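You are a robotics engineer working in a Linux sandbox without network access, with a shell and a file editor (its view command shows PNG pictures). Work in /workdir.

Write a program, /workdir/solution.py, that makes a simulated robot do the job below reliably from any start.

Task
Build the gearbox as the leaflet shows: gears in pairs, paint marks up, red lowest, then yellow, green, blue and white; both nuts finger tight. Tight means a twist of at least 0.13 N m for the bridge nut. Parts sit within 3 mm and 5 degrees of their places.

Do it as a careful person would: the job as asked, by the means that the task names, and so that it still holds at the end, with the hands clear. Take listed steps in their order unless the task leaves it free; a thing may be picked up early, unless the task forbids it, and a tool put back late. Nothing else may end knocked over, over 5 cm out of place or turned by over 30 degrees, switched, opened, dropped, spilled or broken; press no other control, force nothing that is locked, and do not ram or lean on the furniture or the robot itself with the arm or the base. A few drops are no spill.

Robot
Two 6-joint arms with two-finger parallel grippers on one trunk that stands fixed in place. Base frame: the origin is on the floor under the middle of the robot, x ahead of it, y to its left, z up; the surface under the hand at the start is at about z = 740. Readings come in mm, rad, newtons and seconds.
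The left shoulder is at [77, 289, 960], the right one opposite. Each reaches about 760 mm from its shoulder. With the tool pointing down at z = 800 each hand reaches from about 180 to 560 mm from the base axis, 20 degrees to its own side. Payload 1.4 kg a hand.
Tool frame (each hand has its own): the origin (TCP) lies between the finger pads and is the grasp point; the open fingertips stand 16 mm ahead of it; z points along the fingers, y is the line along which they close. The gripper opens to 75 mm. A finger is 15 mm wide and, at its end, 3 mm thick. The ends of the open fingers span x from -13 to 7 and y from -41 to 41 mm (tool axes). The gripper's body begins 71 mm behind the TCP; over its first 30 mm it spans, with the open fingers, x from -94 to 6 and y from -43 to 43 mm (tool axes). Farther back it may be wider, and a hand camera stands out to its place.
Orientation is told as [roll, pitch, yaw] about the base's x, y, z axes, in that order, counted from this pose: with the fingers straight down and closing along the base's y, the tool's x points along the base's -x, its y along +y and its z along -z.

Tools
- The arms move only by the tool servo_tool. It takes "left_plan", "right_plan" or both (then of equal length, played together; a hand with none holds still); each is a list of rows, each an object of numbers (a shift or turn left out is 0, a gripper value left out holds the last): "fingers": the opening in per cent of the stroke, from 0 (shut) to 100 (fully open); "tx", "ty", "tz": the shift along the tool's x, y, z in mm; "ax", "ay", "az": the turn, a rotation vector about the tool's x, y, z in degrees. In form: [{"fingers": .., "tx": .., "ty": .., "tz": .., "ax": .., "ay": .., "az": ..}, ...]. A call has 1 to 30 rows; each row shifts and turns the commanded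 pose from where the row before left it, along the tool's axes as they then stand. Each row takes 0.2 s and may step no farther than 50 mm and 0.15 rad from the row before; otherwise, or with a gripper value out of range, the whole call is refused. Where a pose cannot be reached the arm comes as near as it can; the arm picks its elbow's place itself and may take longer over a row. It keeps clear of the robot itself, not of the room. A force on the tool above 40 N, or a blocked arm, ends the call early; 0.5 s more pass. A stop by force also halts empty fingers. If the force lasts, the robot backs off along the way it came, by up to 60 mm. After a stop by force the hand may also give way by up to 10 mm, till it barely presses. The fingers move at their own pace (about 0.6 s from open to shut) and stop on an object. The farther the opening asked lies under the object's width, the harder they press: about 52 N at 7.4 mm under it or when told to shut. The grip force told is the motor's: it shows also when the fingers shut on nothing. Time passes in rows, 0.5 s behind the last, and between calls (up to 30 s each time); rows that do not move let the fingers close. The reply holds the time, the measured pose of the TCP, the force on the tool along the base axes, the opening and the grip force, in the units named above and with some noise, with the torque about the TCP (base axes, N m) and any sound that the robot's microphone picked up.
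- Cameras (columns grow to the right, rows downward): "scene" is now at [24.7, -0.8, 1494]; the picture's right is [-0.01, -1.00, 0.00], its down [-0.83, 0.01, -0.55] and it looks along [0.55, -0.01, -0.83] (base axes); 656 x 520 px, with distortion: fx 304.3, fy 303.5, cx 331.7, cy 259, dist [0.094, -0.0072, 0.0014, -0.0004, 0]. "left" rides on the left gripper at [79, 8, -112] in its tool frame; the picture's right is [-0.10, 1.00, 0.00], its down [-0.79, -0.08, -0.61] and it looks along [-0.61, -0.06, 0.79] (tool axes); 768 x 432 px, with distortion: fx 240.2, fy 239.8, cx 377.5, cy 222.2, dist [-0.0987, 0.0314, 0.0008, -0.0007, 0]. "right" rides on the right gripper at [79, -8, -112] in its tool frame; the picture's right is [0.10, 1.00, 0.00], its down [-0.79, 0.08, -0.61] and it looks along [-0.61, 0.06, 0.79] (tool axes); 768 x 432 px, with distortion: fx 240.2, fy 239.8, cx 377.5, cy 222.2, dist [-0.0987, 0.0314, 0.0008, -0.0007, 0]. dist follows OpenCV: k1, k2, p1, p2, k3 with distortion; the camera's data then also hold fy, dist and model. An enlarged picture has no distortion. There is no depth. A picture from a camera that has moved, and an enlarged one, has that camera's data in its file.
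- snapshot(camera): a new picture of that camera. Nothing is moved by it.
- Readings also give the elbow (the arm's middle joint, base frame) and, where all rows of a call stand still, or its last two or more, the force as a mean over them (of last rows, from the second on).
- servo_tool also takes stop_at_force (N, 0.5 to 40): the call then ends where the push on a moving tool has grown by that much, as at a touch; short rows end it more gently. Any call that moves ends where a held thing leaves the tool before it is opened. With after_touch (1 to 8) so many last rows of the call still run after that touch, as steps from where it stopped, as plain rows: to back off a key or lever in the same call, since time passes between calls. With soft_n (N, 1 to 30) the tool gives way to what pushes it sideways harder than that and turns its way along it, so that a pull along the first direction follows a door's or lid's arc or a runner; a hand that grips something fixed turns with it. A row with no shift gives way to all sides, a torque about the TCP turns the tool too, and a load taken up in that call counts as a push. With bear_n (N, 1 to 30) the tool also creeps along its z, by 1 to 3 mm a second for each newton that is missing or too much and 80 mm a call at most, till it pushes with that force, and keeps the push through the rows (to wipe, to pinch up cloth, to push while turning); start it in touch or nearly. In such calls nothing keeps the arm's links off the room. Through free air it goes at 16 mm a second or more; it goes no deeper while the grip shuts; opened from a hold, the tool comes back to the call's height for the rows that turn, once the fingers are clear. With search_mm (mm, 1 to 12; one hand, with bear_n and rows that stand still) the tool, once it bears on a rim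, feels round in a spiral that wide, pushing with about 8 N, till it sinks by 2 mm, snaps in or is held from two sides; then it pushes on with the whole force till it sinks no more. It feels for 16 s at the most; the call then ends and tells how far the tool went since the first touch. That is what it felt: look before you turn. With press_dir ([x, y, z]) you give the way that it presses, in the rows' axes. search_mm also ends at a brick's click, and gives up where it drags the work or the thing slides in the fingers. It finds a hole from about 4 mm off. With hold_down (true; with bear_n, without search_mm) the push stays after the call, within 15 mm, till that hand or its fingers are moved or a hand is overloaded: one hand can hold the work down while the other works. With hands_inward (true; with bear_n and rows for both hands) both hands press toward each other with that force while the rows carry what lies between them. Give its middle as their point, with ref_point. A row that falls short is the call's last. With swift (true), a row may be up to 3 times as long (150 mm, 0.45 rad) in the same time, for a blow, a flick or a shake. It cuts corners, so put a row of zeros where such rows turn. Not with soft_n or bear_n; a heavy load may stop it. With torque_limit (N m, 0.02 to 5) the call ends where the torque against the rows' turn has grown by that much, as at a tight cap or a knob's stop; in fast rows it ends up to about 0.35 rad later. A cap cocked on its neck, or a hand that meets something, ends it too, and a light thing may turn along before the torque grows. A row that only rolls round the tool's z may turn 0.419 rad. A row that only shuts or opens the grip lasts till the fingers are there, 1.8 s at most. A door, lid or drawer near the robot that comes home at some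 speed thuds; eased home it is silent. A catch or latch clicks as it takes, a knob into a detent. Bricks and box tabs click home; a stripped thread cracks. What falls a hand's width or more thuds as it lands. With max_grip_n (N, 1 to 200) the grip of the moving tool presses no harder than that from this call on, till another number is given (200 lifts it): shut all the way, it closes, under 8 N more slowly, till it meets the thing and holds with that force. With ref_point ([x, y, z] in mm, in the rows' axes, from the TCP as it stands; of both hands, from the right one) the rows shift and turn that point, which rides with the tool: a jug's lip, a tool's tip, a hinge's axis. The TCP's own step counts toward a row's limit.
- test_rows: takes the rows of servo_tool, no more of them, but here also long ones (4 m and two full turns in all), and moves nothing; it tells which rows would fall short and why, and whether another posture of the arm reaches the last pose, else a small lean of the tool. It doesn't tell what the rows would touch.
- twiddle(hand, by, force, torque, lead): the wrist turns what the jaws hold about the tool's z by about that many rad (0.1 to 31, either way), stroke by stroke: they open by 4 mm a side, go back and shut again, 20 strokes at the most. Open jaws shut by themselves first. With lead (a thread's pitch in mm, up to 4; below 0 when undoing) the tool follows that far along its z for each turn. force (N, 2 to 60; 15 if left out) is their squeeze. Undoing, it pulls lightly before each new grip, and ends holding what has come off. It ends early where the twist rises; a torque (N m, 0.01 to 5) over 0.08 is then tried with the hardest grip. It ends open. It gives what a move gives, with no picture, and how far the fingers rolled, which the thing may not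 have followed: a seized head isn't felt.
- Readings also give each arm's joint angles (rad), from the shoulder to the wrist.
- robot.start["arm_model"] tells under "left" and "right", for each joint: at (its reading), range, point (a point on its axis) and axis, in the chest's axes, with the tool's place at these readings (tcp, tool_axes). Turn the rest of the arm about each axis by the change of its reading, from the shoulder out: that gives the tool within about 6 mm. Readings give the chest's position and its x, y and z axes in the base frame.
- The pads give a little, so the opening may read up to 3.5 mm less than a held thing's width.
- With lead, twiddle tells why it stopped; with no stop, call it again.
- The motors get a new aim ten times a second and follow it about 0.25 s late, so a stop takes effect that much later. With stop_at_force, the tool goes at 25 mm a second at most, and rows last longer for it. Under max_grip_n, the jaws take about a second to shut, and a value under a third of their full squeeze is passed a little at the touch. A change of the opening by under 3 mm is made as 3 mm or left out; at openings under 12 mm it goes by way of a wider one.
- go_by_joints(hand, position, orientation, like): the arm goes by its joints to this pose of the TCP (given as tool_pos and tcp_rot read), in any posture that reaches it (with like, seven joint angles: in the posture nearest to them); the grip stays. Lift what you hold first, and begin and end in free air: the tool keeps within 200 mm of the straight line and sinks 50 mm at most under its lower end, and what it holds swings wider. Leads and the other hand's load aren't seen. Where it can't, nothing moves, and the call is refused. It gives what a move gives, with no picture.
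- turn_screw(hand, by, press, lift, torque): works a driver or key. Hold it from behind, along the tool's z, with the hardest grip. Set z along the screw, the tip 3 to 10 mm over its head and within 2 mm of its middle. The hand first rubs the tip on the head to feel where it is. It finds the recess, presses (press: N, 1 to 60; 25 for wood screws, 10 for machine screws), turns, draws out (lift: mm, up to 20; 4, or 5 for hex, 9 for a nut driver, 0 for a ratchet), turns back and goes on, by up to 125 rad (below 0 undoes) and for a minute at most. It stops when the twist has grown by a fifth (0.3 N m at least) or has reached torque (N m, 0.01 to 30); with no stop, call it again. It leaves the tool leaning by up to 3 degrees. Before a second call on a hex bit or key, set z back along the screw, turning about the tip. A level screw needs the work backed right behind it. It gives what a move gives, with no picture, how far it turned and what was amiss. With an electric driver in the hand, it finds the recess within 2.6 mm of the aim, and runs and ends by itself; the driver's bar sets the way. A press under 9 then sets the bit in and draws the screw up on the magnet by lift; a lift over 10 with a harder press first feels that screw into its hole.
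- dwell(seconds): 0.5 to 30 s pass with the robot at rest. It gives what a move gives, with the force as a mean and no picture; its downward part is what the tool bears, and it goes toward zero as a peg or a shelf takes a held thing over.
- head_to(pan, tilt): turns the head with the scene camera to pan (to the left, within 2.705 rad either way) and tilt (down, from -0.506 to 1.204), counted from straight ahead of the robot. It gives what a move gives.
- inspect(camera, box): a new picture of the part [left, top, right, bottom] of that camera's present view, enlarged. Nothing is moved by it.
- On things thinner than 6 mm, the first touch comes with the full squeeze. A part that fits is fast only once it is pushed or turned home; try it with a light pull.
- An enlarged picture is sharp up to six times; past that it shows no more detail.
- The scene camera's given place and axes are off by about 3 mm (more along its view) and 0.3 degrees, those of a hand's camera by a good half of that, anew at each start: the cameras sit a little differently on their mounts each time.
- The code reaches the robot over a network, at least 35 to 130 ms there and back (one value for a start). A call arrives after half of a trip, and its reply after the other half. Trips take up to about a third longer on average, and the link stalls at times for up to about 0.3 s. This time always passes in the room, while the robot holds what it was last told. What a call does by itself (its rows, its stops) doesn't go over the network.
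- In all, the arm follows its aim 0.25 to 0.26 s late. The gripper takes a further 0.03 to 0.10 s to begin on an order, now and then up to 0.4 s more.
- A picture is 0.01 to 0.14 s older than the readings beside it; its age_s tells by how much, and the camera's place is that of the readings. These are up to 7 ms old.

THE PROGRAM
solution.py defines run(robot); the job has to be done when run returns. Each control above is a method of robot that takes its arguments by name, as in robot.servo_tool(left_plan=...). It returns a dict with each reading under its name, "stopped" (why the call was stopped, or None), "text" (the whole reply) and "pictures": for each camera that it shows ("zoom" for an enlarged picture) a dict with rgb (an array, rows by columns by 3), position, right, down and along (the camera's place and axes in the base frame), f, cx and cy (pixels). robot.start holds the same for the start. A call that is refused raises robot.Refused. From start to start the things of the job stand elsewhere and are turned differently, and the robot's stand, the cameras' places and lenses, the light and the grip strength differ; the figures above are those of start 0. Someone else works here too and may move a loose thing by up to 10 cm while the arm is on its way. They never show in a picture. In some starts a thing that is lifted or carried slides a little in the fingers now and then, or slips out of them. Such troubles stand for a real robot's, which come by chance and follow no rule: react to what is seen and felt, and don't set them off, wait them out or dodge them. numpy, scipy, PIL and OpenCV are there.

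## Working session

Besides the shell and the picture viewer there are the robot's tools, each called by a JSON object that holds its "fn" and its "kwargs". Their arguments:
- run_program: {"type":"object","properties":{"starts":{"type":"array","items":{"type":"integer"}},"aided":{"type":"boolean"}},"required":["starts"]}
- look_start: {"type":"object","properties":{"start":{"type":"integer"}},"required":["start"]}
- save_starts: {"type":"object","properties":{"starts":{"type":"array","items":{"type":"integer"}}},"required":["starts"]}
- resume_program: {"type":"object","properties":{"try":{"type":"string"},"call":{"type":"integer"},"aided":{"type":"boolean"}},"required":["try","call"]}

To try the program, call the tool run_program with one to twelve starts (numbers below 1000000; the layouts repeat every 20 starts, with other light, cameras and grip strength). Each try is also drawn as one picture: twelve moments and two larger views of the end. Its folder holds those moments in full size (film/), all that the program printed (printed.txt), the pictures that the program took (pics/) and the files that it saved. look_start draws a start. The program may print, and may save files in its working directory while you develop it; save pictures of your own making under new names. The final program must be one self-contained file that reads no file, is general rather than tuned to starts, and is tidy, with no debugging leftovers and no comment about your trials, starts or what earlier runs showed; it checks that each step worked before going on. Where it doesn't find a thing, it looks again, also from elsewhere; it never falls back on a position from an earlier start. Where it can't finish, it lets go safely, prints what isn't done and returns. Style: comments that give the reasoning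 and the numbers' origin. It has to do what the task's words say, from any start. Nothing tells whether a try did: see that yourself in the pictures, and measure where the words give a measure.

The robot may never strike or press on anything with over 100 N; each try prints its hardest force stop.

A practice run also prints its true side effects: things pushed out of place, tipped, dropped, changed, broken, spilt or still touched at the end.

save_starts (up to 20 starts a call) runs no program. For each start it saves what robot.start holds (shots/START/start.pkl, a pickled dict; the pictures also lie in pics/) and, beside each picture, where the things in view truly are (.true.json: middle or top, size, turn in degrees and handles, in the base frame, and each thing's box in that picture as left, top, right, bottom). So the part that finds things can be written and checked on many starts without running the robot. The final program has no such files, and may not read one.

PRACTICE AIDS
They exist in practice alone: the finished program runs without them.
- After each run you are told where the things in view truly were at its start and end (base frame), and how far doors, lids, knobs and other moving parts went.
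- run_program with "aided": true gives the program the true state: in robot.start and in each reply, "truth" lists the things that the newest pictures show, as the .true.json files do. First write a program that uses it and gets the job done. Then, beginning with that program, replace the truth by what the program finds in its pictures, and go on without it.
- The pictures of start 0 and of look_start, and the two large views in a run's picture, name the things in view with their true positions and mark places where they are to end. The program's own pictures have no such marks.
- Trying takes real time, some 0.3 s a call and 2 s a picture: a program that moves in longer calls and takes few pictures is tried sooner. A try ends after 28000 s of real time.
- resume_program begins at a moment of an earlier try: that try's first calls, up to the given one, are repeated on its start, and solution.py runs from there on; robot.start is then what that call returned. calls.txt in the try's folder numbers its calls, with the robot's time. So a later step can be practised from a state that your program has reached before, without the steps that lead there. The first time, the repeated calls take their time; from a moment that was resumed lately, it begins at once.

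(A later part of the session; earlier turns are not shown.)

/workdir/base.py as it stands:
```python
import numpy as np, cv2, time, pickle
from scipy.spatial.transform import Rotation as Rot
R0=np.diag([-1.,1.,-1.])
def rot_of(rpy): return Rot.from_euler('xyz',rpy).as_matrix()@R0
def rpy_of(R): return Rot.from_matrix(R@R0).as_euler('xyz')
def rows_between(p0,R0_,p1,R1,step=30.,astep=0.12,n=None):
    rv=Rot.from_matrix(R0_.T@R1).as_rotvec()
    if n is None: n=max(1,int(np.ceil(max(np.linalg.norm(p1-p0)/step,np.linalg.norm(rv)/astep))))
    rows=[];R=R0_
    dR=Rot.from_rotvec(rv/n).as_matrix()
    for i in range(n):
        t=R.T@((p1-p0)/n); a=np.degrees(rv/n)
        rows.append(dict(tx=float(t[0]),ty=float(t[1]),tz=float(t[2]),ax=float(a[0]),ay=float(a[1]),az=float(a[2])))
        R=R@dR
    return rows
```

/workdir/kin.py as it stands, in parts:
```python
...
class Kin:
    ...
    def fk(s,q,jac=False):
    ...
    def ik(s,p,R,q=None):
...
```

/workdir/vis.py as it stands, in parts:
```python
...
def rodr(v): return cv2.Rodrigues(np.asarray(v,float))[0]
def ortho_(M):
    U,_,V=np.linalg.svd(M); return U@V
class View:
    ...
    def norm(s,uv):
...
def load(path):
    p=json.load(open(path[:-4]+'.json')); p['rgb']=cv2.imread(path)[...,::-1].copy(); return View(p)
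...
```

View /workdir/pics/m.png

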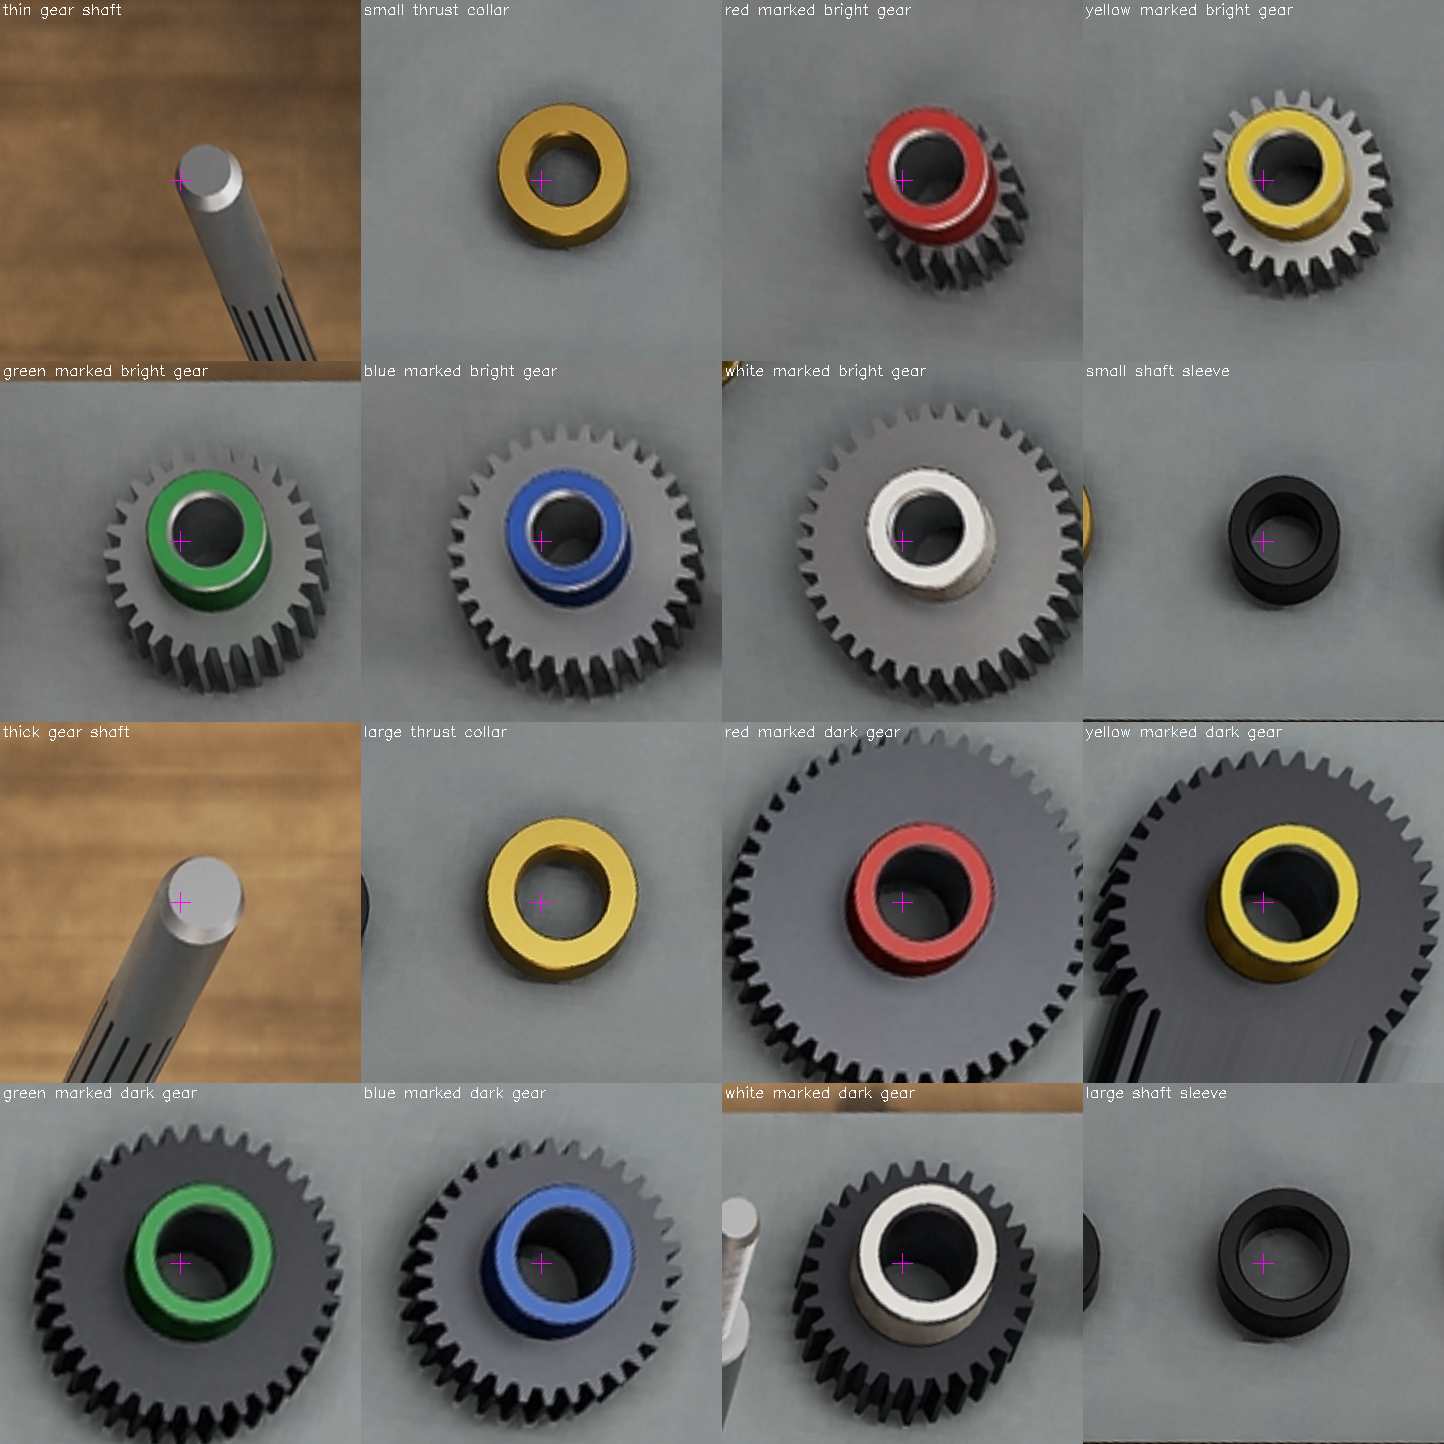

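```bash
cd /workdir; cat > sfm.py <<'EOF'
from vis import *
import sys,time
from scipy.sparse import lil_matrix
log=pickle.load(open(sys.argv[1],'rb'))
ent=[e for e in log[1:]]
views=[View(e[2]['pictures'][e[0]]) for e in ent]
sift=cv2.SIFT_create(contrastThreshold=0.015)
masks={}
for h in ('left','right'):
    st=np.array([v.rgb.max(2) for v,e in zip(views,ent) if e[0]==h])
    m=(np.percentile(st,90,axis=0)<90).astype(np.uint8)
    m=cv2.dilate(m,np.ones((13,13),np.uint8)); masks[h]=(1-m)*255
    masks[h][:,:60]=0;masks[h][:,-60:]=0
F=[]
for v,e in zip(views,ent):
    g=cv2.cvtColor(v.rgb,cv2.COLOR_RGB2GRAY)
    k,d=sift.detectAndCompute(g,masks[e[0]])
    d=np.sqrt(d/d.sum(1,keepdims=True)); uv=np.array([p.pt for p in k])-0.25
    n=v.norm(uv); F.append((uv,d,n/np.linalg.norm(n,axis=1)[:,None]))
print('feat',[len(f[0]) for f in F][:10])
par={}
def find(a):
    while par.setdefault(a,a)!=a: a=par[a]
    return a
cnt=np.zeros((len(F),len(F)),int)
for i in range(len(F)):
    for j in range(i):
        S=F[i][1]@F[j][1].T; o=np.argsort(-S,1)[:,:2]; r=np.arange(len(S))
        d1=np.sqrt(np.maximum(2-2*S[r,o[:,0]],0));d2=np.sqrt(2-2*S[r,o[:,1]])
        ok=(d1<0.75*d2)&(S.argmax(0)[o[:,0]]==r)
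        a=r[ok];b=o[ok,0]
        if len(a)<20: continue
        x=F[i][2][a];y=F[j][2][b]
        E,m=cv2.findEssentialMat(x[:,:2]/x[:,2:],y[:,:2]/y[:,2:],np.eye(3),cv2.USAC_MAGSAC,0.999,1/240)
        if m is None or m.sum()<20: continue
        cnt[i,j]=m.sum()
        for p,q in zip(a[m[:,0]>0],b[m[:,0]>0]): par[find((i,p))]=find((j,q))
tr={}
for a in list(par): tr.setdefault(find(a),[]).append(a)
tr=[t for t in tr.values() if len(t)>=3 and len({a[0] for a in t})==len(t)]
print('tracks',len(tr),'obs',sum(map(len,tr)))
ci=np.array([a[0] for t in tr for a in t]);pi=np.array([k for k,t in enumerate(tr) for a in t]);ob=np.array([F[a[0]][2][a[1]] for t in tr for a in t])
uvs=np.array([F[a[0]][0][a[1]] for t in tr for a in t])
pickle.dump((ci,pi,ob,uvs),open('tracks.pkl','wb'))
print(np.bincount(ci))
EOF
time python3 sfm.py runs/005_start18/log.pkl
```

```text
feat [1503, 1411, 1300, 1721, 1197, 1251, 1616, 1772, 1289, 1643]
tracks 3686 obs 18660
[407 266 289 333 282 255 325 301 303 279 236 356 239 235 232 355 307 139
 285 376 211 286 231 234 330 378 232 372 217 338 347 239 203 350 368 342
 406 412 309 363 263 396 409 165 133 390 209 260 284 135 225 446 407 416
 352 480 351 464 458 449]
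real	1m54.259s
user	3m37.389s
sys	0m4.069s
```

```bash
cd /workdir; cat > ba.py <<'EOF'
from vis import *
import scipy.sparse as sp
def skew(v):
    S=np.zeros(v.shape[:-1]+(3,3));S[...,0,1]=-v[...,2];S[...,0,2]=v[...,1];S[...,1,0]=v[...,2];S[...,1,2]=-v[...,0];S[...,2,0]=-v[...,1];S[...,2,1]=v[...,0];return S
def triang(pos,R,ci,pi,ob):
    d=np.einsum('nij,nj->ni',R[ci],ob);M=np.eye(3)-d[:,:,None]*d[:,None,:];n=pi.max()+1
    A=np.zeros((n,3,3));b=np.zeros((n,3));np.add.at(A,pi,M);np.add.at(b,pi,np.einsum('nij,nj->ni',M,pos[ci]))
    m=np.zeros((n,3));np.add.at(m,pi,pos[ci]+600*d);m/=np.bincount(pi)[:,None]
    return np.linalg.solve(A+1e-3*np.eye(3),(b+1e-3*m)[...,None])[...,0]
def ba(pos,R,X,ci,pi,ob,scales,pos0,R0,verbose=True):
    nc=len(pos);n=len(X)
    for sc in scales:
        d=np.einsum('nij,nj->ni',R[ci],ob);v=X[pi]-pos[ci];L=np.linalg.norm(v,axis=1);u=v/L[:,None]
        r=(u-d)*240;e=np.linalg.norm(r,axis=1);w=1/(1+(e/sc)**2)
        Jx=240*(np.eye(3)-u[:,:,None]*u[:,None,:])/L[:,None,None]
        Jc=np.concatenate([-Jx,240*skew(d)],2)
        Hxx=np.zeros((n,3,3));np.add.at(Hxx,pi,w[:,None,None]*Jx.transpose(0,2,1)@Jx)
        Lm=np.bincount(pi,L)/np.bincount(pi);Hxx+=np.eye(3)*(1/Lm**2*4)[:,None,None]
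        Hcc=np.zeros((nc,6,6));np.add.at(Hcc,ci,w[:,None,None]*Jc.transpose(0,2,1)@Jc)
        gx=np.zeros((n,3));np.add.at(gx,pi,w[:,None]*np.einsum('nij,ni->nj',Jx,r))
        gc=np.zeros((nc,6));np.add.at(gc,ci,w[:,None]*np.einsum('nij,ni->nj',Jc,r))
        pw=np.r_[[1/20.**2]*3,[1/0.2**2]*3]*max(1,sc)**2
        Hcc+=np.diag(pw);gc+=pw*np.c_[pos-pos0,Rot.from_matrix(R@R0.transpose(0,2,1)).as_rotvec()]
        W=w[:,None,None]*Jc.transpose(0,2,1)@Jx
        I=(ci[:,None,None]*6+np.arange(6)[None,:,None]+0*W).astype(int);J=(pi[:,None,None]*3+np.arange(3)[None,None,:]+0*W).astype(int)
        Ws=sp.csr_matrix((W.ravel(),(I.ravel(),J.ravel())),shape=(nc*6,n*3));Hi=sp.bsr_matrix((np.linalg.inv(Hxx),np.arange(n),np.arange(n+1))).tocsr()
        S=sp.block_diag(list(Hcc)).toarray()-(Ws@Hi@Ws.T).toarray()
        dc=np.linalg.solve(S,-gc.ravel()+Ws@(Hi@gx.ravel()));dx=(Hi@(-gx.ravel()-Ws.T@dc)).reshape(-1,3);dc=dc.reshape(-1,6)
        dx*=np.minimum(1,0.3*Lm/np.maximum(np.linalg.norm(dx,axis=1),1e-9))[:,None]
        pos=pos+dc[:,:3];R=Rot.from_rotvec(dc[:,3:]).as_matrix()@R;X=X+dx
    if verbose: print('median err',np.median(e),'frac<1',(e<1).mean())
    return pos,R,X,e
if __name__=='__main__':
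    import sys
    log=pickle.load(open(sys.argv[1],'rb'));ent=log[1:]
    views=[View(e[2]['pictures'][e[0]]) for e in ent]
    ci,pi,ob,uvs=pickle.load(open('tracks.pkl','rb'))
    pos0=np.array([v.pos for v in views]);R0=np.array([v.R for v in views])
    X=triang(pos0,R0,ci,pi,ob)
    pos,R,X,e=ba(pos0,R0,X,ci,pi,ob,[20]*6+[5]*6+[2]*6,pos0,R0)
    X=triang(pos,R,ci,pi,ob)
    pos,R,X,e=ba(pos,R,X,ci,pi,ob,[2]*6+[0.5]*15,pos0,R0)
    rad=np.linalg.norm(uvs-[377,222],axis=1)
    for a in range(0,400,50):
        m=(rad>=a)&(rad<a+50)
        if m.any(): print(a,m.sum(),np.median(e[m]))
    pickle.dump((pos,R,X,e),open('ba.pkl','wb'))
    np.set_printoptions(precision=1,suppress=True)
    for i in range(0,60,4): print(i,pos[i]-pos0[i],np.degrees(Rot.from_matrix(R0[i].T@R[i]).as_rotvec()))
EOF
time python3 ba.py runs/005_start18/log.pkl
```

```text
median err 0.2670232868055609 frac<1 0.8722400857449089
median err 0.2110856198720334 frac<1 0.8803322615219721
0 1232 0.3399601903482663
50 1568 0.30151978143772684
100 1940 0.26828096455818173
150 3454 0.20700776164060739
200 5299 0.1863770641263182
250 3647 0.18431184159785136
300 1453 0.18919245044769617
350 67 0.16087331727197773
0 [-4.7  3.7  1. ] [ 2.3 -2.   1.6]
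4 [ 2.7 -3.6  0.5] [ 0.9 -3.7  0.8]
8 [-1.1 -0.8  2.4] [ 1.9 -2.8  1.5]
12 [ 3.5 -1.1 -2. ] [ 1.  -2.9  0.4]
16 [ 1.6 -2.1  0.4] [ 1.2 -2.9  0.8]
20 [7.9 1.2 1.6] [ 2.  -2.3  1.5]
24 [0.6 5.1 2.2] [ 2.2 -1.4  2.5]
28 [-1.3  3.6  2.3] [ 1.9 -1.7  2.1]
32 [4.4 1.2 4.9] [-1.3  2.2 -5.3]
36 [-2.5 -0.4 -3.2] [-1.9  3.1 -3.6]
40 [ 1.   0.7 -1.1] [-2.   1.9 -4.6]
44 [-2.8 -3.9  2.6] [-2.1  3.4 -3.6]
48 [-0.9  4.3  2.1] [-1.8  2.6 -3.9]
52 [-2.9 -5.3  1.1] [-2.3  3.3 -3.6]
56 [-0.1 -0.3 -3.3] [-2.1  2.6 -4.2]
real	0m2.773s
user	0m2.668s
sys	0m0.260s
```

```bash
cd /workdir; cat > fitk.py <<'EOF'
from vis import *
from kin import Kin
from base import rot_of
import sys
np.set_printoptions(precision=2,suppress=True,linewidth=170)
log=pickle.load(open(sys.argv[1],'rb'));st=log[0][1];ent=log[1:]
pos,R,X,e=pickle.load(open('ba.pkl','rb'))
K={h:Kin(st['arm_model'][h]) for h in ('left','right')}
D=[]
prevq={h:K[h].at for h in K}
for i,en in enumerate(ent):
    h=en[0];r=en[1];v=View(en[2]['pictures'][h]);q=np.array(r[h+'_joint angles'])[K[h].k]
    p,Rt=np.array(r[h+'_tool_pos']),rot_of(r[h+'_tcp_rot'])
    pf,Rf,J,P,A=K[h].fk(q,True)
    # gravity torque with rough masses
    coms=[(P[1]+P[2])/2,(P[2]+P[3])/2,P[4],P[5],(P[5]+pf)/2]; ms=[1.3,1.0,0.45,0.4,0.7]; first=[1,2,3,4,5]
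    tau=np.array([sum(m*9.81e-3*np.dot(A[j],np.cross(c-P[j],[0,0,-1])) for c,m,f in zip(coms,ms,first) if f>=j) for j in range(6)])
    qc,_=K[h].ik(*en[4],q)
    D.append(dict(h=h,q=q,tc=Rt.T@(v.pos-p),Rc=Rt.T@v.R,tau=tau,dir=np.sign(q-prevq[h]),lag=qc-q,fkerr=np.linalg.norm(pf-p)));prevq[h]=q
print('fkerr',max(d['fkerr'] for d in D)); print('tau',np.array([d['tau'] for d in D]).mean(0),np.array([d['tau'] for d in D]).std(0))
print('lag mrad mean',1e3*np.array([d['lag'] for d in D]).mean(0),'std',1e3*np.array([d['lag'] for d in D]).std(0), 'corr dir',1e3*np.array([d['lag']*d['dir'] for d in D]).mean(0))
he={h:(np.mean([d['tc'] for d in D if d['h']==h],0),ortho_(np.mean([d['Rc'] for d in D if d['h']==h],0))) for h in K}
def fit(terms):
    def res(x,pr=True):
        out=[];Rw=rodr(x[3:6]);n=6+6*len(terms)
        for d,pp,RR in zip(D,pos,R):
            y=x[7:7+n] if d['h']=='left' else x[7+n:]
            dq=sum(y[6+6*k:12+6*k]*t(d) for k,t in enumerate(terms.values()))
            p,Rt=K[d['h']].fk(d['q']+dq);tc,Rc=he[d['h']]
            pc=p+Rt@(tc+y[:3]);Rcw=Rt@rodr(y[3:6])@Rc
            pm=Rw@(pp-[400,0,1000])*(1+x[6])+[400,0,1000]+x[:3]
            out.append(np.r_[pm-pc,300*Rot.from_matrix(Rcw.T@Rw@RR).as_rotvec()])
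        out=np.array(out)
        if not pr: return out
        p=np.r_[[1/2.]*3,[1/0.004]*3,[1/0.05]*(n-6)]*0.3
        return np.r_[out.ravel(),x[7:]*np.r_[p,p]]
    n=6+6*len(terms)
    s=least_squares(res,np.zeros(7+2*n),x_scale='jac');o=res(s.x,False)
    print('==',list(terms),'rms mm',np.sqrt((o[:,:3]**2).mean(0)),'deg',np.degrees(np.sqrt((o[:,3:]**2).mean(0))/300),'world',s.x[:3],np.degrees(s.x[3:6]),s.x[6]*100)
    for k,h in enumerate(K):
        y=s.x[7+k*n:7+(k+1)*n];print('  ',h,'cam',y[:3],np.degrees(y[3:6]))
        for j,t in enumerate(terms): print('      ',t,np.degrees(y[6+6*j:12+6*j]))
    return o
one=lambda d:1.0
fit({'off':one})
fit({'off':one,'tau':lambda d:d['tau']})
fit({'off':one,'tau':lambda d:d['tau'],'dir':lambda d:d['dir']})
o=fit({'off':one,'tau':lambda d:d['tau'],'dir':lambda d:d['dir'],'sgn':lambda d:np.tanh(d['tau']/0.05),'q':lambda d:d['q']-np.array([0,.6,1.4,1,1.57,0])})
EOF
time python3 fitk.py runs/005_start18/log.pkl
```

```text
fkerr 0.852070839952349
tau [ 0.    6.84  5.26  0.39 -0.02  0.  ] [0.   1.66 0.38 0.27 0.08 0.01]
lag mrad mean [ 0.33  4.93 -3.32  0.13  1.34 -0.77] std [ 4.84 10.18 11.6   8.51  6.8   6.21] corr dir [3.79 5.86 6.96 5.2  5.85 4.63]
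== ['off'] rms mm [0.58 0.51 0.56] deg [0.13 0.13 0.13] world [ 8.84 10.86 -1.74] [0.23 0.23 0.92] 1.875630760762071
   left cam [-2.72  0.43 -2.54] [ 0.18 -0.07  0.01]
       off [-1.98  0.86  0.21  1.34 -0.83 -3.74]
   right cam [-1.87  1.27 -3.75] [ 0.08  0.15 -0.06]
       off [ 1.79  0.91 -0.3  -2.7   0.01 -3.98]
== ['off', 'tau'] rms mm [0.5  0.5  0.52] deg [0.08 0.12 0.12] world [ 8.18 10.74 -2.26] [0.25 0.22 0.9 ] 1.8300036058601286
   left cam [-2.52  0.44 -1.66] [ 0.18 -0.1   0.01]
       off [-1.91  0.54 -0.08  1.29 -0.8  -3.69]
       tau [0.   0.03 0.06 0.39 0.6  1.31]
   right cam [-1.65  1.34 -2.62] [ 0.06  0.13 -0.06]
       off [ 1.83  0.47  0.35 -2.67  0.04 -3.91]
       tau [ 0.    0.04 -0.11  0.24  1.13 -0.74]
== ['off', 'tau', 'dir'] rms mm [0.44 0.29 0.47] deg [0.08 0.07 0.08] world [ 8.62 11.1  -2.2 ] [0.25 0.24 0.93] 1.6217538503719493
   left cam [-2.77  0.54 -1.63] [ 0.15 -0.13  0.  ]
       off [-1.91  0.54 -0.43  1.36 -0.82 -3.65]
       tau [-0.    0.05  0.1   0.32  0.51 -0.33]
       dir [-0.15 -0.03  0.02 -0.01 -0.06 -0.03]
   right cam [-1.92  1.32 -2.84] [ 0.08  0.14 -0.06]
       off [ 1.92  0.65 -0.03 -2.65  0.04 -3.88]
       tau [ 0.    0.04 -0.08  0.18  1.09 -0.79]
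       dir [-0.15 -0.03  0.    0.   -0.01 -0.01]
== ['off', 'tau', 'dir', 'sgn', 'q'] rms mm [0.3  0.28 0.4 ] deg [0.07 0.07 0.07] world [ 9.17 11.18 -2.16] [0.22 0.22 0.95] 1.8389607638644736
   left cam [-2.34  0.8  -1.75] [ 0.19 -0.11 -0.  ]
       off [-1.99  0.8  -0.66  1.26 -0.82 -3.7 ]
       tau [-0.   -0.03  0.22  0.45 -0.37  0.  ]
       dir [-0.16 -0.04 -0.03 -0.02 -0.05 -0.02]
       sgn [-0.    0.8  -0.66  0.02  0.11  0.04]
       q [ 0.08  1.03  0.55  0.64  0.08 -0.02]
   right cam [-1.56  1.15 -2.06] [ 0.07  0.09 -0.05]
       off [ 1.88 -0.26 -0.14 -2.4   0.07 -3.94]
       tau [-0.    0.18 -0.12  0.35  0.09  0.07]
       dir [-0.14 -0.01 -0.01 -0.01 -0.01 -0.01]
       sgn [-0.   -0.26 -0.14 -0.04  0.08 -0.02]
       q [ 0.02 -0.71  0.44  0.38 -0.25  0.01]
real	0m21.974s
user	0m26.652s
sys	0m0.088s
```

```bash
cd /workdir; cat > t2.py <<'EOF'
from vis import *
from kin import Kin
from base import rot_of
np.set_printoptions(precision=2,suppress=True,linewidth=170)
log=pickle.load(open('runs/005_start18/log.pkl','rb'));st=log[0][1];ent=log[1:]
K={h:Kin(st['arm_model'][h]) for h in ('left','right')}
import matplotlib; matplotlib.use('Agg'); import matplotlib.pyplot as plt
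fig,ax=plt.subplots(2,6,figsize=(18,6))
for h in K:
    L=[];T=[];Dq=[];prev=K[h].at
    for en in ent:
        if en[0]!=h: continue
        r=en[1];v=View(en[2]['pictures'][h]);q=np.array(r[h+'_joint angles'])[K[h].k]
        q,_=K[h].ik(np.array(r[h+'_tool_pos']),rot_of(r[h+'_tcp_rot']),q)
        pf,Rf,J,P,A=K[h].fk(q,True);qc,_=K[h].ik(*en[4],q)
        L.append(qc-q);T.append(J[:3].T@np.array(r[h+'_mean force'])/1000+J[3:].T@np.array(r[h+'_torque']));Dq.append(q-prev);prev=q
    L=np.array(L);T=np.array(T);Dq=np.array(Dq)
    for j in range(6):
        ax[0,j].plot(1e3*L[:,j],T[:,j],'.');ax[1,j].plot(Dq[:,j],1e3*L[:,j],'.')
        print(h,j,np.polyfit(L[:,j],T[:,j],1))
plt.tight_layout();plt.savefig('pics/m.png',dpi=80)
EOF
python3 t2.py
```

```text
Traceback (most recent call last):
  File "/workdir/t2.py", line 7, in <module>
    import matplotlib; matplotlib.use('Agg'); import matplotlib.pyplot as plt
    ^^^^^^^^^^^^^^^^^
ModuleNotFoundError: No module named 'matplotlib'
```

```bash
cd /workdir; cat > plot.py <<'EOF'
import numpy as np, cv2
COL=[(200,0,0),(0,0,220),(0,150,0),(0,140,220),(160,0,160),(90,90,90)]
def panel(series,w=300,h=240,title='',line=False):
    im=np.full((h,w,3),255,np.uint8)
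    X=np.concatenate([s[0] for s in series]);Y=np.concatenate([s[1] for s in series])
    x0,x1,y0,y1=X.min(),X.max()+1e-9,Y.min(),Y.max()+1e-9
    f=lambda x,y:(int(10+(x-x0)/(x1-x0)*(w-20)),int(h-20-(y-y0)/(y1-y0)*(h-50)))
    if x0<0<x1: cv2.line(im,f(0,y0),f(0,y1),(200,200,200))
    if y0<0<y1: cv2.line(im,f(x0,0),f(x1,0),(200,200,200))
    for s,c in zip(series,COL*4):
        p=[f(x,y) for x,y in zip(*s)]
        for a in p: cv2.circle(im,a,2,c,-1)
        if line: cv2.polylines(im,[np.array(p)],False,c)
    cv2.putText(im,'%s y %.3g..%.3g'%(title,y0,y1),(4,14),0,0.45,(0,0,0));cv2.putText(im,'x %.3g..%.3g'%(x0,x1),(4,h-4),0,0.45,(0,0,0))
    cv2.rectangle(im,(0,0),(w-1,h-1),(0,0,0))
    return im
def grid(ims,cols,out='/workdir/pics/m.png'):
    h=max(i.shape[0] for i in ims);w=max(i.shape[1] for i in ims)
    ims=[cv2.copyMakeBorder(i,0,h-i.shape[0],0,w-i.shape[1],0) for i in ims]
    ims=list(ims)+[0*ims[0]]*((-len(ims))%cols)
    cv2.imwrite(out,np.vstack([np.hstack(ims[i:i+cols]) for i in range(0,len(ims),cols)]))
EOF
sed -i '/matplotlib/d;/plt\./d' t2.py; sed -i 's/^for h in K:/from plot import *\nS=[[] for _ in range(12)]\nfor h in K:/; s/        ax\[0,j\].*/        S[j].append((1e3*L[:,j],T[:,j]));S[6+j].append((Dq[:,j],1e3*L[:,j]))/' t2.py; echo "grid([panel(s,250,220) for s in S],6)" >> t2.py; python3 t2.py
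```

```text
left 0 [-32.59   0.01]
left 1 [19.62  0.15]
left 2 [-86.77   0.11]
left 3 [30.9   0.31]
left 4 [-0.16 -0.02]
left 5 [-9.09 -0.02]
right 0 [-28.74  -0.04]
right 1 [39.01  0.03]
right 2 [-96.58   0.39]
right 3 [57.02  0.6 ]
right 4 [-4.69  0.04]
right 5 [-6.58 -0.03]
```

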